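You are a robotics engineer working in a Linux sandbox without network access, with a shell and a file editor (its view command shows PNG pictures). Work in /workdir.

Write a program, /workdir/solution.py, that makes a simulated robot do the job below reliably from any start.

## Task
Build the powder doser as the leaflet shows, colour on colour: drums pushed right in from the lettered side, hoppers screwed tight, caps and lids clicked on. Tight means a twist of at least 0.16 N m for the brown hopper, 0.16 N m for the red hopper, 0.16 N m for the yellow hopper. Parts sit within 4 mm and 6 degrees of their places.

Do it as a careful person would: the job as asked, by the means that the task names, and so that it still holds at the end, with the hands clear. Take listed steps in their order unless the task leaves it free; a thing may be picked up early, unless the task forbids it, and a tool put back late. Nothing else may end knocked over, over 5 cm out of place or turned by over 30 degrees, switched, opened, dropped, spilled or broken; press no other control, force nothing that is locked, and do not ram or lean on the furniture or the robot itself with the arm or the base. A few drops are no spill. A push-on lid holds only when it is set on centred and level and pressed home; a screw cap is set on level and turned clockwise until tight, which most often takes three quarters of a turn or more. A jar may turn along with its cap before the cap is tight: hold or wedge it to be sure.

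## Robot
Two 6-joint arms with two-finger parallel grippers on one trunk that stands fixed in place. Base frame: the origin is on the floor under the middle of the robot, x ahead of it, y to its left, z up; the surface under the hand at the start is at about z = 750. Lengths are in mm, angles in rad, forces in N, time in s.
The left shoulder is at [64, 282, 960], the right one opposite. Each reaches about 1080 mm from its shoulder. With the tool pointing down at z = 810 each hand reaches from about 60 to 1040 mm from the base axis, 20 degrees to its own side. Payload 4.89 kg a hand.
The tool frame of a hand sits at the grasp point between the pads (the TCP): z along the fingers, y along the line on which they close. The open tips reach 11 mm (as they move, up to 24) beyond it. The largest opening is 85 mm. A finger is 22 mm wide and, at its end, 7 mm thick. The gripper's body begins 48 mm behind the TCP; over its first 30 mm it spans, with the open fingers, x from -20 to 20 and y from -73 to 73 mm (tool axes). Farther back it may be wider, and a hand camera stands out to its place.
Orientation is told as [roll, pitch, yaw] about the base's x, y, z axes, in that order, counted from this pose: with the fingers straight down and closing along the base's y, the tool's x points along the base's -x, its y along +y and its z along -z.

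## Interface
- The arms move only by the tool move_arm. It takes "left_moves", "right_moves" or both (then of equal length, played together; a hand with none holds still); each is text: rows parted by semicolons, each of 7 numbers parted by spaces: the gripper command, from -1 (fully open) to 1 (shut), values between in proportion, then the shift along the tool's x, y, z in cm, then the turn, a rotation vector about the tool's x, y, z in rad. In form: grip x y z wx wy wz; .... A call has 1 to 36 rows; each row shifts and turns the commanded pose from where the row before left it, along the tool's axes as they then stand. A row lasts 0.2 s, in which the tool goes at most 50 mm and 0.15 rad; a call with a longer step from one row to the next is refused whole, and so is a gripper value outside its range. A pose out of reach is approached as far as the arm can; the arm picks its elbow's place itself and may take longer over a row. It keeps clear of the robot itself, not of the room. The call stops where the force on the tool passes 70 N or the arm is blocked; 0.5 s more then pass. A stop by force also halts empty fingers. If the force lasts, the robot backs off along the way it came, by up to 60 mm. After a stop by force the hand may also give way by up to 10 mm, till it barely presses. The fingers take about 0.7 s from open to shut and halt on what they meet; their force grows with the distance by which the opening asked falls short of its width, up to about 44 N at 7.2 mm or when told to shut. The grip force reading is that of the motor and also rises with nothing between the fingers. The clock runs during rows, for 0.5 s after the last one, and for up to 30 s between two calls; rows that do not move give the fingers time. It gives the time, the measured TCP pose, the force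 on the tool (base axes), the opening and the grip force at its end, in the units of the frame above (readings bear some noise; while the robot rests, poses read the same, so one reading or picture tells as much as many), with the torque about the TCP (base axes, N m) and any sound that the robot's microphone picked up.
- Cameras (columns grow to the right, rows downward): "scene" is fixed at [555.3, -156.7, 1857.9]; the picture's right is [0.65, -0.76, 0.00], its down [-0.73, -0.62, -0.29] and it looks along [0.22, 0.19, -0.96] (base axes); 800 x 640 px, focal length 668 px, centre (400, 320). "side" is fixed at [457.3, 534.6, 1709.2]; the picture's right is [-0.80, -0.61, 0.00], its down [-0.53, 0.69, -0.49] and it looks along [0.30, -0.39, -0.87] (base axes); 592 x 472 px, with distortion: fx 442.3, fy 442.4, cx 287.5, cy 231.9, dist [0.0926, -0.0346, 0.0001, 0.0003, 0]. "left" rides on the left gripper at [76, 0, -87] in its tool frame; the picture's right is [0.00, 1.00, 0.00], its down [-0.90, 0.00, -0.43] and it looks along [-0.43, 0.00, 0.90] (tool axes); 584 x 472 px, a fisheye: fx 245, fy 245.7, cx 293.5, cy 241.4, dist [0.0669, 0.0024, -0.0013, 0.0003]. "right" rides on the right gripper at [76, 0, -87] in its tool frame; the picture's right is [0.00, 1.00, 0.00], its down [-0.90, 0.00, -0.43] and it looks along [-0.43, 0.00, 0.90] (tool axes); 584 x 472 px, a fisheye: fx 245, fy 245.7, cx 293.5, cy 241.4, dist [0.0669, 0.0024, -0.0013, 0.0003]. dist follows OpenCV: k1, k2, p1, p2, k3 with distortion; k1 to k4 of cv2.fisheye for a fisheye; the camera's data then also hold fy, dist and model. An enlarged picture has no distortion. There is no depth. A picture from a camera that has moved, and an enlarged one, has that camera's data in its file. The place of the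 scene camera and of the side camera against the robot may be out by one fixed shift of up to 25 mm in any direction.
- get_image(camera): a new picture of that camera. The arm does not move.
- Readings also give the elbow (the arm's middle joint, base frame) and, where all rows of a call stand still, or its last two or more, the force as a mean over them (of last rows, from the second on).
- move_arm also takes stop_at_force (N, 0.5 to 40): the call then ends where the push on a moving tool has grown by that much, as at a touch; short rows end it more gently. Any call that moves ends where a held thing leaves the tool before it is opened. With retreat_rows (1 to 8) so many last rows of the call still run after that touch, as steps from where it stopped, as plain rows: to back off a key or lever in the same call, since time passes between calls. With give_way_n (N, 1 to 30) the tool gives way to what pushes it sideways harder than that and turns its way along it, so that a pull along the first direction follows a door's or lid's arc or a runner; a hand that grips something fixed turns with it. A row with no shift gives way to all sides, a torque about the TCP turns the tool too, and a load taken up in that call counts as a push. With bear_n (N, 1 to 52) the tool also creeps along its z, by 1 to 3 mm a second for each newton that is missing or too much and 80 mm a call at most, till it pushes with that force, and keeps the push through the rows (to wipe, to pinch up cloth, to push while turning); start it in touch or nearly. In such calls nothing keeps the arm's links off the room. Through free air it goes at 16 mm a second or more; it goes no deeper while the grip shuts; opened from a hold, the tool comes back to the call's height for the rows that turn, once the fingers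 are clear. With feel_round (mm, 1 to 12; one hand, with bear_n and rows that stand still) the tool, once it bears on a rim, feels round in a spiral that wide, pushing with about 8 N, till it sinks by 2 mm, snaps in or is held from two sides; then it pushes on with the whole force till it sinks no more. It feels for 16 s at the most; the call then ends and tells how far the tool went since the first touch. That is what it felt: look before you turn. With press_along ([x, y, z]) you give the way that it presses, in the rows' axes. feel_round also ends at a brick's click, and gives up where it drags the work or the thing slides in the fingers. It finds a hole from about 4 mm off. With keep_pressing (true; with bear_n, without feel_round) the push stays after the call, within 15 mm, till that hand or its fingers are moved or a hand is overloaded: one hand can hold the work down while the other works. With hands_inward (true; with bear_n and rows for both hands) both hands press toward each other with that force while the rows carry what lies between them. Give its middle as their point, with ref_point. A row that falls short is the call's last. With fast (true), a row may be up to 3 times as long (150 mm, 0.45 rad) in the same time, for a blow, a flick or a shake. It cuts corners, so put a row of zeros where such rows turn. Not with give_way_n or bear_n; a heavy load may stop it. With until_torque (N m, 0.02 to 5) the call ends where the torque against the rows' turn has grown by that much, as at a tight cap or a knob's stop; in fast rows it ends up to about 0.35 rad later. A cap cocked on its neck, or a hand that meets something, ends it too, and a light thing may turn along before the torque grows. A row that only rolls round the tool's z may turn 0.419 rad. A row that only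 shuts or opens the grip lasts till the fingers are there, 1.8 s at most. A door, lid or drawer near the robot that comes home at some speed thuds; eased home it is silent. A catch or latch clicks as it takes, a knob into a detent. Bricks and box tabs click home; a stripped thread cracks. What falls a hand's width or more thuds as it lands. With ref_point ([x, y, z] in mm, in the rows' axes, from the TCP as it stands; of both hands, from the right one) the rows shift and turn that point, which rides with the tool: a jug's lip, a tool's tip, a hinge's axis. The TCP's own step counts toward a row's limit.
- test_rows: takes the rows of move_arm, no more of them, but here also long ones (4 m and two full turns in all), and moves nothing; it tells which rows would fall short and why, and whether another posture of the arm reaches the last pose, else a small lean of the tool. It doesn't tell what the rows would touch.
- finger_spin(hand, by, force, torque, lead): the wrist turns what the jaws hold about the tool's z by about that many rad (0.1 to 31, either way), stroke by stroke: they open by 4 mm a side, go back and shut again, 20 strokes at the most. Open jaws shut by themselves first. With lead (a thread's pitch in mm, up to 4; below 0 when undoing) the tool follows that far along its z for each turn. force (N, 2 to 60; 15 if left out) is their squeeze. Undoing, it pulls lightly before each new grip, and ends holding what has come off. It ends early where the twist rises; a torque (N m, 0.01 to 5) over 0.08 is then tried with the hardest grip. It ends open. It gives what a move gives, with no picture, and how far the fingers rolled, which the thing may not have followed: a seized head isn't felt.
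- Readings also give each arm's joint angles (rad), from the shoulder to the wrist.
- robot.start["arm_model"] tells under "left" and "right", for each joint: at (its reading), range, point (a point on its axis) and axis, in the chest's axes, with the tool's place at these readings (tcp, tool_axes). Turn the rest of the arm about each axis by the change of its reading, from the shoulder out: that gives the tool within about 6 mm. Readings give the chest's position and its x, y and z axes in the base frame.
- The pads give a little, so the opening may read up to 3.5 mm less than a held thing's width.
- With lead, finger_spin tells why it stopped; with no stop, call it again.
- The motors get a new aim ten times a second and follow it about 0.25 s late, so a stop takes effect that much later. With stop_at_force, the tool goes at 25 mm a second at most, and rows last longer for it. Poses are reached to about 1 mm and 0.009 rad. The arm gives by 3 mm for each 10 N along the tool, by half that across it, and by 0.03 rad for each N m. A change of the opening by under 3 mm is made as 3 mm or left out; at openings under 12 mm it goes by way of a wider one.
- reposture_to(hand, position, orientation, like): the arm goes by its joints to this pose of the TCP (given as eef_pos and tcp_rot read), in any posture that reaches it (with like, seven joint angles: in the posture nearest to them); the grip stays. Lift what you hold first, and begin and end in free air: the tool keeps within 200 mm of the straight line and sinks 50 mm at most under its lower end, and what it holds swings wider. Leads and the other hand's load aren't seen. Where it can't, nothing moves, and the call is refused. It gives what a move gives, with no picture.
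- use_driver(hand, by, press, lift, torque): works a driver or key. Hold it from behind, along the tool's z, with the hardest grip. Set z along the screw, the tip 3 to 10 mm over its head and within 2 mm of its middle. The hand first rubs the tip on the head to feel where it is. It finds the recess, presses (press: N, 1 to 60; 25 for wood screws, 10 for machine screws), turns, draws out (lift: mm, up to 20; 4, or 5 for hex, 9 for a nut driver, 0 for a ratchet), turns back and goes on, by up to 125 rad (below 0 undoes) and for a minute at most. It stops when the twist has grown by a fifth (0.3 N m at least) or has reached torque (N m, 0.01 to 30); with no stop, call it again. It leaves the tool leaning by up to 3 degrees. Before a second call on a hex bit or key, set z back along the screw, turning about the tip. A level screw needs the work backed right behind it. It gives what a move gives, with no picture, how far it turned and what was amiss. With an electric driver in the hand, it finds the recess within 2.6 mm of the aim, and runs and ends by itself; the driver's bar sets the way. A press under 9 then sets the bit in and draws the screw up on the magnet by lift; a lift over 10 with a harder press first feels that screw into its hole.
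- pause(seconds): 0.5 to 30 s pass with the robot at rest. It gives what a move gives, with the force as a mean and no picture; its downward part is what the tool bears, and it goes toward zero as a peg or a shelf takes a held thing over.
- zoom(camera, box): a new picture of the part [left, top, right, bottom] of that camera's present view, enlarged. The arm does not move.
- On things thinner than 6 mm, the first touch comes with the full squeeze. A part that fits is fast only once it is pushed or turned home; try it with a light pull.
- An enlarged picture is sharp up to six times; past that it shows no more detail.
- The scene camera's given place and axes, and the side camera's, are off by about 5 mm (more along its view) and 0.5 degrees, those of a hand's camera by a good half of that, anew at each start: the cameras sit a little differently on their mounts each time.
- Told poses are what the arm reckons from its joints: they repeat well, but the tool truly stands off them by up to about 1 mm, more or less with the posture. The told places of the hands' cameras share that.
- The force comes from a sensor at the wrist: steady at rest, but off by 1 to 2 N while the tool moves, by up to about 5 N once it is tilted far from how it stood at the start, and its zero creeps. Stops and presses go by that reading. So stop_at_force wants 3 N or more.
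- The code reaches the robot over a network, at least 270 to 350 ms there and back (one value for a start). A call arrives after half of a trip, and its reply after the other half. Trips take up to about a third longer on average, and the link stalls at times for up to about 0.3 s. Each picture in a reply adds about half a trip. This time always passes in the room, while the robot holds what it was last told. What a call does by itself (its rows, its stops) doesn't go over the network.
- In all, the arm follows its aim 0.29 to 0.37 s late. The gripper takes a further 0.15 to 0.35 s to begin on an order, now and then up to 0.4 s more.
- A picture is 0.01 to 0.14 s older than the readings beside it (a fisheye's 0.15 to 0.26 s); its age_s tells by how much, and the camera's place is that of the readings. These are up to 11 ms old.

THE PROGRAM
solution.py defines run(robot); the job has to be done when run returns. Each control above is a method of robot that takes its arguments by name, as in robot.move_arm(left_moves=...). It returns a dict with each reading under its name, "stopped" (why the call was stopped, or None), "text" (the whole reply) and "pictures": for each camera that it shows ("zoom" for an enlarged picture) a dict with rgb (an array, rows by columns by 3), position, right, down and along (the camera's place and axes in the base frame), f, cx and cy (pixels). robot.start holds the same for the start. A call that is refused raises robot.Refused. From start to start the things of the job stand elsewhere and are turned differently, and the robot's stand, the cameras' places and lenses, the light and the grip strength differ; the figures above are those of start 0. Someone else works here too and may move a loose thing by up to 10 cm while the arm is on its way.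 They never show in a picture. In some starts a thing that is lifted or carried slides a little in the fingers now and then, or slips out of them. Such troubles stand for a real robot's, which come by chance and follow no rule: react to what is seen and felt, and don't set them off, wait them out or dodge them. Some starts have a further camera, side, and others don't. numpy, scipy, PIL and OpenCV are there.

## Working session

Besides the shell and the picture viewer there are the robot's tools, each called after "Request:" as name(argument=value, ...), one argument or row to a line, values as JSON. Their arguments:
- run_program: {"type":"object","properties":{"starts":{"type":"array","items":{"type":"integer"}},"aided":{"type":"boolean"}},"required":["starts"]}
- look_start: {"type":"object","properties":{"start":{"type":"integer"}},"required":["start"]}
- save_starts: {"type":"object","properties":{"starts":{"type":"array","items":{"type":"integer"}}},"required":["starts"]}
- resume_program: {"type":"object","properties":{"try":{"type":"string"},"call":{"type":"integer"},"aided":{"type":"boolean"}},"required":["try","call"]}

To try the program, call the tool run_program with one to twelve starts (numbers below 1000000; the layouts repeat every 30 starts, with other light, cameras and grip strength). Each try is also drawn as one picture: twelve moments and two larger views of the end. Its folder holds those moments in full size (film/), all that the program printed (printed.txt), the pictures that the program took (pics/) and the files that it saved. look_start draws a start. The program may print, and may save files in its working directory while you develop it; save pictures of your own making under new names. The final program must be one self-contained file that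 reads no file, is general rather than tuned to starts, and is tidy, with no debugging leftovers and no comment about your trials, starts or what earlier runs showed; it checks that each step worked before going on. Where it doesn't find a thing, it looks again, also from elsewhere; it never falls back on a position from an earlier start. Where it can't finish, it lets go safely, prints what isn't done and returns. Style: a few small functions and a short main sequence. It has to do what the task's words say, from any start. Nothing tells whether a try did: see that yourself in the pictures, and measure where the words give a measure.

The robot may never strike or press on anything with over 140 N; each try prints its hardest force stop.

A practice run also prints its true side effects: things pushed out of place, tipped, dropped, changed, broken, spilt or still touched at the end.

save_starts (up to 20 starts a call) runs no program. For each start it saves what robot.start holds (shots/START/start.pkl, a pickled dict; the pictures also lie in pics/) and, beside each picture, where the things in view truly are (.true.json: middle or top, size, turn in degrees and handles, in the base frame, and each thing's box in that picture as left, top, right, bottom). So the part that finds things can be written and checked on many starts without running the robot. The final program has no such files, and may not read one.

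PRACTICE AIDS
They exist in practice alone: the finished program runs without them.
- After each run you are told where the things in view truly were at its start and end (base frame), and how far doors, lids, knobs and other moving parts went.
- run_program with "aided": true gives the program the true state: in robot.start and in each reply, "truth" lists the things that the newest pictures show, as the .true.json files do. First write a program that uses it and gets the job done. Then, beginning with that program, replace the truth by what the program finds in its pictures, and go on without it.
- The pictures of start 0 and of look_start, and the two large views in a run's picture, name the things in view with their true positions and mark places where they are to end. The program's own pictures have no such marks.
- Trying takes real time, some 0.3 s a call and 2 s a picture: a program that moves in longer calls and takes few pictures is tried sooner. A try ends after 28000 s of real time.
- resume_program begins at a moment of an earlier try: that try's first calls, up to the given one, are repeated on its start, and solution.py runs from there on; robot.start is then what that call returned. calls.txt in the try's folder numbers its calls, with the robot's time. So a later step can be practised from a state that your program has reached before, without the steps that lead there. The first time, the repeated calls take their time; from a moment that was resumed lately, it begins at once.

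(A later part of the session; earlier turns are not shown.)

```bash
cd /workdir; cat dev/src/10_geom.py dev/src/25_parts.py
```

```text
"""Builds the powder doser.

Every part has a solid model.  The hand cameras find the parts by fitting these models to
pictures, a planner picks grasps (setting a part down on the way where it has to be turned),
and each joint is made by feel and then checked by sight.  Lengths in mm, angles in rad.
"""
from copy import copy
from dataclasses import dataclass
from functools import cache, cached_property, partial
from itertools import product

import cv2
import numpy as np
from scipy.spatial import cKDTree
from scipy.spatial.transform import Rotation

# ---------------------------------------------------------------- poses

X, Y, Z = np.eye(3)
DOWN = np.diag([-1.0, 1.0, -1.0])
inv = np.linalg.inv
norm = np.linalg.norm


def pose(p=(0, 0, 0), R=None):
    T = np.eye(4)
    T[:3, 3] = p
    if R is not None:
        T[:3, :3] = R
    return T


def shift(x=0.0, y=0.0, z=0.0):
    return pose((x, y, z))


def turn(axis, angle):
    return pose(R=Rotation.from_rotvec(np.multiply(axis, angle)).as_matrix())


def apply(T, points):
    return points @ np.swapaxes(T[..., :3, :3], -1, -2) + (T[:3, 3] if T.ndim == 2 else T[..., None, :3, 3])


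def unit(v):
    return v / np.maximum(norm(v, axis=-1, keepdims=True), 1e-9)


def rotvec(R):
    return Rotation.from_matrix(R[..., :3, :3]).as_rotvec()


def angle_between(a, b):
    return np.arccos(np.clip(np.sum(unit(a) * unit(b), -1), -1, 1))


def stride(a, b):
    """How far apart two poses are; 0.01 rad counts as a millimetre."""
    return max(norm((a - b)[:3, 3]), 100 * norm(rotvec(inv(a) @ b)))


def swing(a, b):
    """The least turn that takes direction a to direction b."""
    return turn(unit(np.cross(a, b)), angle_between(a, b))


def levelled(T, point):
    """The pose tipped about one of its points till its z is upright."""
    middle = pose(apply(T, point))
    return middle @ swing(T[:3, 2], Z) @ inv(middle) @ T


def heading(v):
    return np.arctan2(v[..., 1], v[..., 0])


def grid(*axes):
    return np.stack(np.meshgrid(*axes, indexing="ij"), -1).reshape(-1, len(axes)).astype(float)


def spaced(low, high, step):
    """Midpoints of equal pieces of an interval, each at most `step` long."""
    n = max(1, int(np.ceil(abs(high - low) / step)))
    return low + (high - low) * (np.arange(n) + 0.5) / n


def around(n):
    return np.arange(n) * 2 * np.pi / n


# ---------------------------------------------------------------- the parts

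QUARTER = np.pi / 2
STATIONS = {"brown": 85.0, "red": 0.0, "yellow": -85.0}
POSTS = (145.0, -145.0)
TRIES = 8
AXLE = turn(Y, QUARTER)
UPRIGHT, UPSIDE_DOWN, LYING = np.eye(4), turn(X, np.pi), turn(X, QUARTER)
ROUND = [turn(Z, a) for a in around(24)]


@dataclass(eq=False)
class Kind:
    """A sort of part."""

    name: str
    solid: Solid
    rests: list  # the ways it can lie
    sector: float  # how far it can turn about its own z before it looks alike; 0 for a round part
    pinches: list  # closing axis, width, point gripped, depths of the tips past it (best first), drawback
    spins: list  # turns that leave it the same
    twins: list  # motions that hardly change its looks
    lead: float = 0.0  # how far from its seat it first meets its host
    proud: float = 0.0  # how far from its seat it is let go, to be driven home
    brinks: tuple = ()  # ways to stand it on edge so that it settles upright when let go

    @property
    def seatings(self):
        """The turns in which it can take its seat.  A drum is free to turn there; its pocket is best up."""
        return np.array(self.twins if self is DRUM else self.spins)

    def grounded(self, T):
        """The pose turned like T, with its middle over the origin and its lowest point at height 0."""
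        R = pose(R=T[:3, :3])
        x, y, _ = apply(R, self.solid.middle)
        return shift(-x, -y, -apply(R, self.solid.hull)[:, 2].min()) @ R

    @cached_property
    def turns(self):
        """Its rests, at headings that lie some 7 mm apart at its rim."""
        found = []
        for rest in self.rests:
            sector = self.sector if abs(rest[2, 2]) > 0.999 else 2 * np.pi
            found += [turn(Z, a) @ self.grounded(rest) for a in spaced(-sector / 2, sector / 2, 7 / self.solid.radius)]
        return np.array(found)

    @cached_property
    def stances(self):
        """All the ways it can be set down, apart from its heading; the brinks come last."""
        poses = np.array([self.grounded(rest @ twin) for rest in self.rests for twin in self.twins])
        distinct = np.unique(np.rint(poses[:, 2, :3] * 50).astype(int), axis=0, return_index=True)[1]
        return np.array([*poses[np.sort(distinct)], *map(self.grounded, self.brinks)])

    @property
    def landings(self):
        """For each stance, the one in which it comes to rest."""
        return np.r_[np.arange(len(self.stances) - len(self.brinks)), np.zeros(len(self.brinks), int)]

    def obscurity(self, grip):
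        """Seen through its mouth, a glass part is hard to measure."""
        return float(bool(self.solid.glass) and angle_between(apply(grip, EYE) - self.solid.middle, Z) < 0.7)

    @cached_property
    def grips(self):
        """Tool poses in the part's frame that can hold it, with their widths and drawbacks."""
        found = []
        for axis, width, point, depths, drawback in self.pinches:
            for pitch, (rank, depth) in product(around(24), enumerate(depths)):
                grip = pose(point) @ swing(Y, axis) @ turn(Y, pitch) @ shift(z=depth - tip(width))
                found += [(G, width, drawback + 0.3 * rank + self.obscurity(G)) for G in (grip, grip @ turn(Z, np.pi))
                          if not fouls(apply(inv(G), self.solid.hull[::2]), width)]
        return [np.array(column) for column in zip(*found)]


PLINTH = Kind(
    "plinth",
    Solid([Box((110, 330), (0, 16), rounded=10)],
          [*(rod(23.4, (6, 16), (0, y)) for y in STATIONS.values()),
           *(Box((36.8, 16.8), (6, 16), (0, y)) for y in POSTS)]),
    rests=[UPRIGHT], sector=QUARTER, pinches=[], spins=[UPRIGHT], twins=[UPRIGHT])
BRIDGE = Kind(
    "bridge",
    Solid([Box((56, 324), (0, 16), rounded=5)],
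          [Box((22.8, 22.8), (0, 16), (0, y)) for y in STATIONS.values()] + [rod(6.5, (0, 16), (0, y)) for y in POSTS],
          [side for y in STATIONS.values()
           for side in loop((-25.8, y - 18, 16), (-15.8, y - 18, 16), (-15.8, y + 18, 16), (-25.8, y + 18, 16))]),
    rests=[UPRIGHT], sector=QUARTER, pinches=[(X, 56, (0, y, 8), (5, 2), abs(y) / 30) for y in (-30, 0, 30)],
    spins=[UPRIGHT], twins=[UPRIGHT], lead=26)
POST = Kind(
    "upright",
    Solid([Box((54, 16), (0, 68.5)), Box((36, 16), (-10, 0)), Lathe([(0, 68), (6, 68), (6, 94), (4.2, 96), (0, 96)])]),
    rests=[UPRIGHT, LYING, AXLE], sector=np.pi,
    pinches=[(Y, 16, (0, 0, 52), (14, 6), 0), (X, 54, (0, 0, 48), (10, 4, 1), 0.5), (X, 54, (0, 0, 22), (4, -2), 3)],
    spins=ROUND[::12], twins=[UPRIGHT], lead=10)
CUP = Kind(
    "cup",
    Solid([Lathe([(0, 0), (20.5, 0), (22.3, 1.5), (22.3, 12), (26.7, 35.8), (24.4, 35.8), (20, 12), (18.3, 3), (0, 3)],
                 smooth=(3, 6))]),
    rests=[UPRIGHT, turn(X, 1.44), UPSIDE_DOWN], sector=0,
    pinches=[(Y, 53.4, (0, 0, 34), (14, 9), 0), (Y, 44.6, (0, 0, 7), (4, 1), 3)],
    spins=ROUND, twins=[UPRIGHT, shift(z=36) @ UPSIDE_DOWN], lead=10)
CAP = Kind(
    "cap",
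    Solid([Lathe([(7.3, 0), (11.3, 0), (11.3, 14.2), (8.5, 17), (0, 17), (0, 13), (6.25, 13), (6.25, 1.3)])]),
    rests=[UPRIGHT, LYING, UPSIDE_DOWN], sector=0,
    pinches=[(Y, 22.6, (0, 0, 8.5), (5.5, 3, 1, -1.5), 0), (Z, 17, (0, 0, 8.5), (6, 0, -4), 3)],
    spins=ROUND, twins=[UPRIGHT, shift(z=17) @ UPSIDE_DOWN], lead=9, proud=1.5)
HOUSING = Kind(
    "housing",
    Solid([Box((43.6, 43.6), (0.2, 33.8), rounded=1), Box((22, 22), (-14, 1)),
           Lathe([(0, 33), (17, 33), (17, 34), (17, 42.5), (15.5, 44), (0, 44)], smooth=(4,))],
          [Lathe([(0, 44), (13.7, 44), (13.7, 36), (4, 27), (4, 20), (0, 20)]),
           Lathe([(0, -21.8), (11.9, -21.8), (10.4, -20.3), (10.4, 16), (0, 16)], shift(z=17) @ AXLE)]),
    rests=[UPRIGHT, LYING, UPSIDE_DOWN], sector=QUARTER,
    pinches=[(Y, 43.6, (0, 0, 17), (9, 3), 0), (X, 43.6, (0, 0, 17), (9, 3), 0.3)],
    spins=[UPRIGHT], twins=ROUND[::6], lead=14)
DRUM = Kind(
    "drum",
    Solid([Lathe([(0, -16), (11.5, -16), (13.2, -14.2), (13.2, 0), (10, 0), (10, 35), (8.3, 36.7), (0, 36.7)], AXLE)],
          marks=loop(*[(x, side * y, np.sqrt(100 - y * y))
                       for x, side in ((15.7, 1), (27.7, -1)) for y in (-5, 0, 5)])),
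    rests=[turn(Y, 0.09), inv(AXLE)], sector=2 * np.pi,
    pinches=[(turn(X, a)[:3, 1], *pinch) for a in around(24)[:12] for pinch in
             ((26.4, (-13, 0, 0), (8, 4), 0), (20, (16, 0, 0), (8, 4), 0.6), (20, (29, 0, 0), (4, 1), 3))]
    + [(X, 52.7, (10.35, 0, 0), (5, 0, -3), 3)],
    spins=[UPRIGHT], twins=[turn(X, a) for a in around(18)], lead=36.7, proud=11)
HOPPER = Kind(
    "hopper",
    Solid([Lathe([(17.5, 0.8), (21.4, 0.8), (21.4, 12.1), (17.8, 12.1)]),
           Lathe([(28.3, 41), (28.3, 77.3), (27.6, 77.3), (27, 72), (27, 55), (27.6, 41)], smooth=(2, 3, 4, 5))],
          glass=[Lathe([(20, 12), (28, 32), (28, 79.6), (26, 79.6), (26, 32), (18, 12)])]),
    rests=[UPRIGHT, LYING, UPSIDE_DOWN], sector=0,
    pinches=[(Y, 56.4, (0, 0, 62), (10, 5), 0), (Y, 56.4, (0, 0, 46), (10, 5), 0.1), (Z, 78.8, (0, 0, 40.2), (-8,), 2)],
    spins=ROUND, twins=[UPRIGHT, shift(z=118.3) @ UPSIDE_DOWN], lead=8.7, proud=4.3)
LID = Kind(
    "lid",
    Solid([Lathe([(0, -6), (22, -6), (24, -4), (24, 0), (28.8, 0), (28.8, 3.5), (27.5, 4.8), (9, 4.8), (9, 18.5),
                  (7.2, 20.3), (0, 20.3)], smooth=(6,))]),
    rests=[UPRIGHT, turn(X, np.pi - 0.64), UPSIDE_DOWN], sector=0,
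    pinches=[(Y, 18, (0, 0, 13), (5.5, 3, 0.5), 0), (Y, 57.6, (0, 0, 2), (6, 3), 1)],
    spins=ROUND, twins=[UPRIGHT], lead=6, proud=1.4, brinks=(turn(X, 1.25),))


class Part:
    """One thing of the kit, and the seat that it is to take in its host."""

    def __init__(self, kind, paint, host=None, seat=(0, 0, 0)):
        self.kind, self.solid, self.paint, self.host, self.seat = kind, kind.solid, paint, host, pose(seat)
        self.station = seat[1] + (host.station if host else 0)
        self.pose, self.doubted = None, False
        self.built, self.fast, self.done = not host, not kind.proud, not host  # set in; driven home; seen to be home
        self.tries, self.misgivings = TRIES, 0  # steps left to spend on it; pictures of it in hand that left doubt

    def __str__(self):
        return f"{self.paint} {self.kind.name}" if self.paint in STATIONS else self.kind.name

    def at(self, T):
        """The part as it would be at another pose."""
        double = copy(self)
        double.pose = T
        return double

    @property
    def middle(self):
        return apply(self.pose, self.solid.middle)

    @property
    def hull(self):
        return apply(self.pose, self.solid.hull)

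    @property
    def way_out(self):
        return self.host.pose[:3, :3] @ (-X if self.kind is DRUM else Z)

    def goal(self, out=0.0):
        """Its pose when it stands so far out of its seat."""
        return pose(out * self.way_out) @ self.host.pose @ self.seat

    @property
    def berths(self):
        """Poses that it may have in its seat or on the way in; a drum droops as it comes out."""
        if not self.built or not self.host:
            return []
        if self.kind is not DRUM:
            return [self.goal(out) for out in {0, self.kind.proud}]
        return [self.goal() @ turn(Y, -1.2 / (33.5 - out)) @ shift(x=-out) for out in range(0, 30, 4)]

    def errors(self):
        """How far it stands out of its seat, how far beside it, and by what angle it is turned from it."""
        goal = self.goal()
        offset = self.middle - apply(goal, self.solid.middle)
        axis = 0 if self.kind is DRUM else 2
        angle = angle_between(goal[:3, axis], self.pose[:3, axis])
        if self.kind.sector and self.kind is not DRUM:
            angle = norm(rotvec(inv(goal) @ self.pose @ self.kind.spins), axis=1).min()
        return offset @ self.way_out, norm(np.cross(offset, self.way_out)), angle

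    def sink(self, out=0.0):
        """Takes it to have been driven in till it stands so far out."""
        self.pose = pose((out - self.errors()[0]) * self.way_out) @ self.pose

    @property
    def engaged(self):
        """Whether it still sticks in its seat, however little."""
        out, aside, _ = self.errors() if self.host.built else (np.inf, 0, 0)
        return -5 < out < self.kind.lead and aside < 12

    @property
    def entered(self):
        out, aside, angle = self.errors()
        return out < self.kind.proud + max(3.5, self.kind.lead / 4) and aside < 5 and angle < 0.17

    @property
    def home(self):
        if not self.built or not self.host:
            return self.built
        out, aside, angle = self.errors()
        return self.fast and np.hypot(out, aside) < (2.3 if self.kind is DRUM else 3.0) and angle < 0.085

    @property
    def finished(self):
        return self.done and not self.doubted and (not self.host or self.host.finished)


def kit():
    """All parts, in the order of the leaflet."""
    plinth = Part(PLINTH, "slate")
    bridge = Part(BRIDGE, "beech", plinth, (0, 0, 86))
    colours = sorted(STATIONS, key=lambda colour: abs(STATIONS[colour]))
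    housings = [Part(HOUSING, colour, bridge, (0, STATIONS[colour], 16)) for colour in colours]
    hoppers = [Part(HOPPER, housing.paint, housing, (0, 0, 34.5)) for housing in housings]
    return [plinth, *(Part(CUP, "white", plinth, (0, STATIONS[colour], 6)) for colour in colours),
            *(Part(POST, "beech", plinth, (0, y, 16)) for y in POSTS), bridge,
            *(Part(CAP, "black", bridge, (0, y, 16.5)) for y in POSTS), *housings,
            *(Part(DRUM, "white", housing, (-22, 0, 17)) for housing in housings), *hoppers,
            *(Part(LID, hopper.paint, hopper, (0, 0, 77.7)) for hopper in hoppers)]
```

```bash
cd /workdir; cat dev/src/30_arm.py
```

```text
# ---------------------------------------------------------------- arms

BASE = np.array([60.0, 420.0, 960.0])
UPPER_ARM, FOREARM, WRIST_ASIDE, WRIST_OUT, HAND = 425.0, 392.0, 134.0, 100.0, 242.0
WIDEST, SLACK = 85.0, 11.0
EYE = np.array([76.0, 0.0, -87.0])  # about where the camera rides on the gripper
SPRING = 0.3  # how far the arm gives for each newton


class Mishap(Exception):
    """Something did not go as planned."""


def tip(gap):
    """How far the fingertips stand beyond the TCP at this opening."""
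    return np.sqrt(57.5 ** 2 - (gap / 2 - 5.5) ** 2) - 32.5


def hand_boxes(gap):
    """The gripper as boxes (low corner, high corner) in the tool frame; the fingers come first."""
    y, z = gap / 2, tip(gap)
    finger = np.array([[(-11, y, z - 37.5), (11, y + 7, z)],
                       [(-7.5, y + 7, z - 38), (7.5, y + 15, z - 6.5)],
                       [(-19.5, y, -62), (19.5, y + 18, z - 37.5)],
                       [(-15, y + 18, -62), (15, y + 33, z - 42)]])
    body = [[(-20, -42, -100), (20, 42, -48)], [(-15, -73, -95), (15, 73, -58)],
            [(-56, -38, -125), (38, 38, -82)], [(38, -16, -125), (98, 16, -82)]]
    return np.vstack([finger, np.sort(finger * [1, -1, 1], 1), body])


def swept_boxes(width):
    """The room that the gripper takes while it closes on, or lets go of, something of this width."""
    shut, ajar = hand_boxes(width), hand_boxes(min(width + SLACK, WIDEST) if width else 0)
    return np.stack([np.minimum(shut, ajar)[:, 0], np.maximum(shut, ajar)[:, 1]], 1)


def fouls(points, width):
    """Whether the gripper would meet any of these points (tool frame) on its way to a grip."""
    low, high = swept_boxes(width + 1.5).transpose(1, 0, 2)[:, :, None]
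    return bool(((points > low - [1.5, 0, 999]) & (points < high + [1.5, 0, 1.5])).all(-1).any())


@cache
def hand_points(width):
    """Points along the edges and over the ends of the gripper's boxes."""
    points = []
    for i, (low, high) in enumerate(swept_boxes(width)):
        axes = [np.linspace(a, b, int((b - a) / (5 if i in (0, 1, 4, 5) else 14)) + 2) for a, b in zip(low, high)]
        p = grid(*axes)
        points.append(p[(p[:, 2] == high[2]) | (np.sum((p == low) | (p == high), 1) >= 2)])
    return np.vstack(points)


def lean(tools):
    return angle_between(tools[..., :3, 2], -Z)


def aimed(yaw, tilt=0.0, toward=0.0):
    """The tool pointing down, turned by `yaw`, then leant so that it points toward a heading."""
    return turn([np.sin(toward), -np.cos(toward), 0], tilt) @ turn(Z, yaw) @ pose(R=DOWN)


def fingertip(aims, point, push):
    """Tool poses, turned like the aims, that bring the edge of the shut fingertips leading a push to a point."""
    edges = np.clip(100 * aims[:, :3, 0] @ push, -11, 11)
    return np.array([pose(point) @ aim @ shift(-edge, 0, -tip(0)) for aim, edge in zip(aims, edges)])


class Posture:
    """The arm's joints for tool poses, and the strain of getting there (inf: out of reach)."""

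    def __init__(self, side, tools):
        mirror = np.array([1, side, 1])
        along, across = tools[..., :3, 2] * mirror, tools[..., :3, 0] * mirror
        wrist = tools[..., :3, 3] * mirror - BASE - HAND * along
        span = np.maximum(np.hypot(wrist[..., 0], wrist[..., 1]), WRIST_ASIDE + 1)
        swing = heading(wrist) + np.arcsin(WRIST_ASIDE / span)
        out = np.stack([np.cos(swing), np.sin(swing), 0 * swing], -1)
        aside = np.cross(Z, out)
        spindle = unit(np.cross(along, aside))
        knuckle = wrist - WRIST_OUT * spindle + WRIST_ASIDE * aside
        ahead, up = np.sum(knuckle * out, -1), knuckle[..., 2]
        cosine = (ahead ** 2 + up ** 2 - UPPER_ARM ** 2 - FOREARM ** 2) / (2 * UPPER_ARM * FOREARM)
        bend = np.arccos(np.clip(cosine, -1, 1))
        lift = np.arctan2(ahead, up) - np.arctan2(FOREARM * np.sin(bend), UPPER_ARM + FOREARM * np.cos(bend))
        elbow = UPPER_ARM * (np.sin(lift)[..., None] * out + np.cos(lift)[..., None] * Z)
        self.neutral = -spindle * mirror
        self.roll = side * np.arctan2(np.sum(np.cross(spindle, across) * along, -1), -np.sum(spindle * across, -1))
        sideways = np.abs(np.sum(along * aside, -1))
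        fine = (bend > 0.22) & (bend < 2.7) & (ahead > 130) & (sideways < 0.93) & (np.abs(self.roll) < 2.95)
        strain = 3 * np.maximum(0.6 - bend, 0) + 0.04 * self.roll ** 2 + 5 * np.maximum(sideways - 0.75, 0)
        self.strain = np.where(fine, strain, np.inf)
        links = [wrist + 105 * along, wrist + 50 * along, wrist, wrist - WRIST_OUT * spindle, knuckle]
        links += [knuckle + t * (elbow - knuckle) for t in (0.2, 0.4, 0.6, 0.8, 1.0)]
        self.links = (np.stack(links, -2) + BASE) * mirror
        self.radii = np.array([42, 45, 60, 60, 62, 48, 48, 48, 48, 70])


class Arm:
    """One arm with its gripper and camera; remembers the latest readings."""

    def __init__(self, robot, name):
        self.robot, self.name, self.side = robot, name, 1 if name == "left" else -1
        self.load = self.grip = self.other = None  # the part held, the tool's pose in its frame, the other arm
        self.opening, self.width, self.staying, self.snaps = WIDEST, 0.0, False, 0
        self.rest = pose((430, 520 * self.side, 1050), DOWN)
        self.read(robot.start)
        self.lens = robot.start["pictures"][name]
        self.camera = Camera(inv(self.pose) @ camera_pose(self.lens))

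    def read(self, reply):
        told = {key[len(self.name) + 1:]: value for key, value in reply.items() if key.startswith(self.name + "_")}
        self.pose = pose(told["eef_pos"], Rotation.from_euler("xyz", told["tcp_rot"]).as_matrix() @ DOWN)
        self.force, self.gap, self.stopped = np.array(told["wrist_force"]), told["finger_gap"], reply["stopped"] or ""
        self.snaps += any("heard" in row and "snap" in row for row in reply["text"].splitlines())
        if self.load:
            self.load.pose = self.pose @ inv(self.grip)
            if self.gap < 4:
                lost, self.load = self.load, None
                raise Mishap(f"the {lost} slipped out of the fingers")

    def posture(self, tools):
        return Posture(self.side, tools)

    def play(self, steps, **options):
        """Plays steps, each a pose relative to the one before; false if the robot stopped early."""
        grip = 1 - 2 * self.opening / WIDEST
        rows = [" ".join(f"{v:.5f}" for v in (grip, *step[:3, 3] / 10, *rotvec(step))) for step in steps]
        for first in range(0, len(rows), 36):
            self.read(self.robot.move_arm(**{self.name + "_moves": ";".join(rows[first:first + 36])}, **options))
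            if "left the tool" in self.stopped:
                self.read(self.robot.pause(seconds=1))
                raise Mishap(f"something slipped in the {self.name} hand")
            if self.stopped:
                return False
        return True

    def between(self, a, b, fractions):
        """Poses on the straight way from a to b, with the wrist rolling within its range."""
        t = np.asarray(fractions)[:, None]
        way = np.tile(np.eye(4), (len(t), 1, 1))
        way[:, :3, 3] = a[:3, 3] * (1 - t) + b[:3, 3] * t
        way[:, :3, 2] = along = unit(a[:3, 2] * (1 - t) + b[:3, 2] * t)
        roll = self.posture(a).roll * (1 - t) + self.posture(b).roll * t
        way[:, :3, 0] = Rotation.from_rotvec(-along * roll).apply(self.posture(way).neutral)
        way[:, :3, 1] = np.cross(along, way[:, :3, 0])
        return way

    def move(self, *goals, step=45.0, **options):
        """Goes through the goals in straight lines, by at most `step` a row, and eases to a halt."""
        way = [self.pose]
        for goal in goals:
            fine = [way[-1], *self.between(way[-1], goal, np.linspace(0, 1, 21)[1:])]
            hops = inv(fine[:-1]) @ fine[1:]
            rows = 20 * max(norm(hops[:, :3, 3], axis=1).max() / step, norm(rotvec(hops), axis=1).max() / 0.14)
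            count = max(1, int(np.ceil(rows)))
            ticks = np.arange(1.0, count + 1)
            if goal is goals[-1] and rows * step > 12 and step > 6:
                ticks = np.r_[ticks[:-1], count - 0.25, count - 0.04, count]
            way += list(self.between(way[-1], goal, ticks / count))
        return self.play(inv(way[:-1]) @ way[1:], **options)

    def go(self, *goals, **options):
        """A move that is meant to get through; a short one with a load is made warily."""
        if self.load and norm((self.pose - goals[-1])[:3, 3]) < 60 and len(goals) == 1:
            options.update(stop_at_force=15)
        if not self.move(*goals, **options) or norm((self.pose - goals[-1])[:3, 3]) > 20:
            raise Mishap(f"the {self.name} arm was held up ({self.stopped or 'out of reach'})")

    def settle(self, goal):
        """Goes to a nearby goal and takes up what error is left."""
        for _ in range(2):
            if stride(self.pose, goal) > 1.1:
                self.go(goal, step=15)

    def feel(self, goal, force, step=1.5):
        """Creeps toward a goal and eases off at a touch; true if it touched."""
        start, before = self.pose, self.force
        if self.move(goal, step=step, stop_at_force=force):
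            return False
        back = unit((start - goal)[:3, 3])
        self.move(pose(back * np.clip(SPRING * ((self.force - before) @ back - 2), 0, 8)) @ self.pose, step=5)
        return True

    def wriggle(self, way):
        """Bears along a way and feels round in a spiral, till what it holds sinks in."""
        self.play([np.eye(4)] * 3, bear_n=10, feel_round=3, press_along=(way @ self.pose[:3, :3]).tolist())

    def jaws(self, opening):
        self.opening = float(np.clip(opening, 0, WIDEST))
        self.play([np.eye(4)] * 2)

    def foresee(self, tool):
        """A blank view, as the hand camera would have it past its load from this pose."""
        axes = dict(zip(("right", "down", "along", "position"), (tool @ self.camera.told)[:3].T))
        view = View({"rgb": np.zeros((200, 200, 3)), "f": 90, "cx": 100, "cy": 100, **axes}, self.camera, self.gap)
        return view.behind([(self.load.solid, tool @ inv(self.grip))])

    def picture(self, points, margin=12.0):
        """An enlarged picture from the hand camera that takes in these points."""
        p = apply(inv(self.pose @ self.camera.mount), points)
        slopes = np.clip(p[:, :2] / np.maximum(p[:, 2:], 1), -1.4, 1.4)
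        middle = (slopes.max(0) + slopes.min(0)) / 2
        half = max(np.ptp(slopes, axis=0).max() / 2 + margin / np.median(p[:, 2]), 0.2)
        rim = middle + half * np.array([(-1, -1), (-1, 1), (1, -1), (1, 1)])
        off = norm(rim, axis=1, keepdims=True)
        angle = np.arctan(off)
        bent = angle * np.polyval([*self.lens["dist"][::-1], 1], angle ** 2)
        pixels = rim / off * bent * self.lens["f"] + [self.lens["cx"], self.lens["cy"]]
        box = np.clip([*pixels.min(0), *pixels.max(0)], 0, self.lens["rgb"].shape[1::-1] * 2)
        picture = self.robot.zoom(camera=self.name, box=[int(round(v)) for v in box])["pictures"]["zoom"]
        return View(picture, self.camera, self.gap)
```

```bash
cd /workdir; for s in 53 68 73; do echo "=== $s"; grep -n "STEP\|MISHAP\|BUG\|force\|thud\|DOUBT" runs/043_start$s/log.txt | cut -c1-170 | tail -42; done
```

```text
=== 53
1:     0 c0 p0 STEP survey  wall 0 cpu 4
18:   272 c153 p72 STEP draw_near plinth 0 wall 814 cpu 135
20:   300 c157 p74 STEP draw_near bridge 0 wall 832 cpu 135
22:   308 c161 p76 STEP advance cup 0.0 wall 840 cpu 136
36:   352 c183 p82 STEP advance cup 0.0 wall 886 cpu 138
40:   358 c187 p84 STEP advance cup 85.0 wall 893 cpu 138
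54:   411 c210 p90 STEP advance cup 85.0 wall 948 cpu 140
58:   425 c215 p92 STEP advance cup -85.0 wall 960 cpu 140
72:   469 c236 p98 STEP advance cup -85.0 wall 1001 cpu 142
76:   475 c240 p100 STEP advance upright 145.0 wall 1006 cpu 143
90:   521 c262 p106 STEP advance upright 145.0 wall 1049 cpu 144
94:   527 c266 p108 STEP advance upright -145.0 wall 1055 cpu 145
108:   576 c289 p114 STEP advance upright -145.0 wall 1103 cpu 147
112:   582 c293 p116 STEP advance bridge 0 wall 1109 cpu 147
126:   631 c316 p122 STEP advance bridge 0 wall 1159 cpu 149
130:   638 c320 p124 STEP advance cap 145.0 wall 1166 cpu 149
134:   665 c330 p127 MISHAP the fingers missed the cap and shut to 0 mm
135:   665 c330 p127 STEP advance cap 145.0 wall 1186 cpu 150
137:   670 c333 p127 MISHAP freeing something slipped in the left hand
138:   670 c333 p127 STEP advance cap 145.0 wall 1191 cpu 150
142:   698 c344 p130 MISHAP the fingers missed the cap and shut to 0 mm
143:   698 c344 p130 STEP advance cap 145.0 wall 1214 cpu 151
145:   702 c347 p130 MISHAP freeing something slipped in the left hand
146:   702 c347 p130 STEP advance cap 145.0 wall 1219 cpu 151
150:   729 c358 p133 MISHAP the fingers missed the cap and shut to 0 mm
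151:   729 c358 p133 STEP advance cap 145.0 wall 1241 cpu 151
153:   734 c361 p133 MISHAP freeing something slipped in the left hand
154:   734 c361 p133 STEP advance cap 145.0 wall 1245 cpu 151
157:   744 c367 p135 MISHAP there is no safe way to get at it
158:   744 c367 p135 STEP advance cap 145.0 wall 1255 cpu 152
162:   769 c378 p138 MISHAP the fingers missed the cap and shut to 0 mm
163:   769 c378 p138 STEP withdraw  wall 1277 cpu 152
165:   774 c381 p138 MISHAP freeing something slipped in the left hand
166:   774 c381 p138 STEP withdraw  wall 1282 cpu 152
=== 68
72:   452 c234 p98 STEP advance cup -85.0 wall 960 cpu 159
76:   466 c239 p100 STEP advance upright 145.0 wall 971 cpu 159
86:   494 c252 p104 MISHAP the upright slipped out of the fingers
87:   494 c252 p104 STEP advance cup 0.0 wall 996 cpu 160
91:   504 c258 p106 STEP advance cup 85.0 wall 1005 cpu 161
95:   515 c262 p108 STEP advance cup -85.0 wall 1013 cpu 161
99:   523 c266 p110 STEP advance upright 145.0 wall 1020 cpu 161
104:   564 c282 p118 MISHAP there is no safe way to get at it
105:   564 c282 p118 STEP advance cup 0.0 wall 1062 cpu 169
109:   576 c288 p120 STEP advance cup 85.0 wall 1070 cpu 170
113:   583 c292 p122 STEP advance cup -85.0 wall 1076 cpu 170
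117:   592 c296 p124 STEP advance upright 145.0 wall 1084 cpu 170
120:   601 c300 p126 MISHAP there is no safe way to get at it
121:   601 c300 p126 STEP advance cup 0.0 wall 1091 cpu 171
125:   612 c306 p128 STEP advance cup 85.0 wall 1100 cpu 171
129:   619 c310 p130 STEP advance cup -85.0 wall 1106 cpu 171
133:   628 c314 p132 STEP advance upright 145.0 wall 1112 cpu 172
136:   637 c318 p134 MISHAP there is no safe way to get at it
137:   637 c318 p134 STEP advance cup 0.0 wall 1119 cpu 172
141:   648 c324 p136 STEP advance cup 85.0 wall 1127 cpu 172
145:   655 c328 p138 STEP advance cup -85.0 wall 1133 cpu 173
149:   664 c332 p140 STEP advance upright 145.0 wall 1140 cpu 173
152:   673 c336 p142 MISHAP there is no safe way to get at it
153:   673 c336 p142 STEP advance cup 0.0 wall 1147 cpu 173
157:   685 c342 p144 STEP advance cup 85.0 wall 1156 cpu 174
161:   691 c346 p146 STEP advance cup -85.0 wall 1162 cpu 174
165:   700 c350 p148 STEP advance upright 145.0 wall 1169 cpu 174
168:   709 c354 p150 MISHAP there is no safe way to get at it
169:   709 c354 p150 STEP advance cup 0.0 wall 1177 cpu 175
173:   721 c360 p152 STEP advance cup 85.0 wall 1185 cpu 175
177:   728 c364 p154 STEP advance cup -85.0 wall 1191 cpu 176
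181:   736 c368 p156 STEP advance upright 145.0 wall 1198 cpu 176
184:   745 c372 p158 MISHAP there is no safe way to get at it
185:   745 c372 p158 STEP advance cup 0.0 wall 1205 cpu 176
189:   757 c378 p160 STEP advance cup 85.0 wall 1215 cpu 177
193:   764 c382 p162 STEP advance cup -85.0 wall 1221 cpu 177
197:   772 c386 p164 STEP advance upright 145.0 wall 1229 cpu 177
200:   781 c390 p166 MISHAP there is no safe way to get at it
201:   781 c390 p166 STEP advance cup 0.0 wall 1238 cpu 178
205:   793 c396 p168 STEP advance cup 85.0 wall 1249 cpu 178
209:   799 c400 p170 STEP advance cup -85.0 wall 1255 cpu 178
213:   808 c404 p172 STEP withdraw  wall 1263 cpu 179
=== 73
18:   279 c153 p72 STEP draw_near plinth 0 wall 799 cpu 139
20:   313 c158 p74 STEP draw_near bridge 0 wall 821 cpu 140
22:   321 c162 p76 STEP advance cup 0.0 wall 831 cpu 140
36:   364 c182 p82 STEP advance cup 0.0 wall 881 cpu 143
40:   370 c186 p84 STEP advance cup 85.0 wall 888 cpu 143
54:   416 c206 p90 STEP advance cup 85.0 wall 934 cpu 145
58:   422 c210 p92 STEP advance cup -85.0 wall 940 cpu 145
72:   464 c231 p98 STEP advance cup -85.0 wall 982 cpu 147
76:   478 c236 p100 STEP advance upright 145.0 wall 994 cpu 148
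90:   525 c258 p106 STEP advance upright 145.0 wall 1041 cpu 150
94:   532 c262 p108 STEP advance upright -145.0 wall 1047 cpu 150
108:   578 c284 p114 STEP advance upright -145.0 wall 1091 cpu 152
112:   585 c288 p116 STEP advance bridge 0 wall 1097 cpu 152
126:   639 c311 p122 STEP advance bridge 0 wall 1152 cpu 154
130:   648 c315 p124 STEP advance cap 145.0 wall 1160 cpu 155
154:   738 c354 p134 STEP advance cap 145.0 wall 1250 cpu 157
163:   764 c366 p137 STEP advance cap 145.0 wall 1278 cpu 158
167:   771 c370 p139 STEP advance cap -145.0 wall 1284 cpu 158
172:   798 c380 p142 MISHAP the fingers met something on their way to the cap
173:   798 c380 p142 STEP advance cap -145.0 wall 1311 cpu 159
178:   818 c391 p145 MISHAP the fingers met something on their way to the cap
179:   818 c391 p145 STEP advance cap -145.0 wall 1345 cpu 159
195:   867 c415 p151 STEP advance cap -145.0 wall 1420 cpu 161
199:   874 c419 p153 STEP advance red housing 0.0 wall 1426 cpu 161
213:   920 c439 p159 STEP advance red housing 0.0 wall 1476 cpu 164
217:   935 c444 p161 STEP advance brown housing 85.0 wall 1489 cpu 165
221:   954 c450 p164 MISHAP the brown housing is not where it was
222:   954 c450 p164 STEP advance brown housing 85.0 wall 1508 cpu 166
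227:  1012 c468 p172 MISHAP there is no safe way to get at it
228:  1012 c468 p172 STEP advance brown housing 85.0 wall 1575 cpu 185
231:  1028 c474 p174 MISHAP there is no safe way to get at it
232:  1028 c474 p174 STEP advance brown housing 85.0 wall 1589 cpu 186
235:  1042 c480 p176 MISHAP there is no safe way to get at it
236:  1042 c480 p176 STEP advance brown housing 85.0 wall 1601 cpu 188
239:  1057 c486 p178 MISHAP there is no safe way to get at it
240:  1057 c486 p178 STEP advance brown housing 85.0 wall 1614 cpu 188
243:  1071 c492 p180 MISHAP there is no safe way to get at it
244:  1071 c492 p180 STEP advance brown housing 85.0 wall 1626 cpu 189
247:  1085 c498 p182 MISHAP there is no safe way to get at it
248:  1085 c498 p182 STEP advance brown housing 85.0 wall 1637 cpu 190
251:  1099 c504 p184 MISHAP there is no safe way to get at it
252:  1099 c504 p184 STEP withdraw  wall 1651 cpu 192
```

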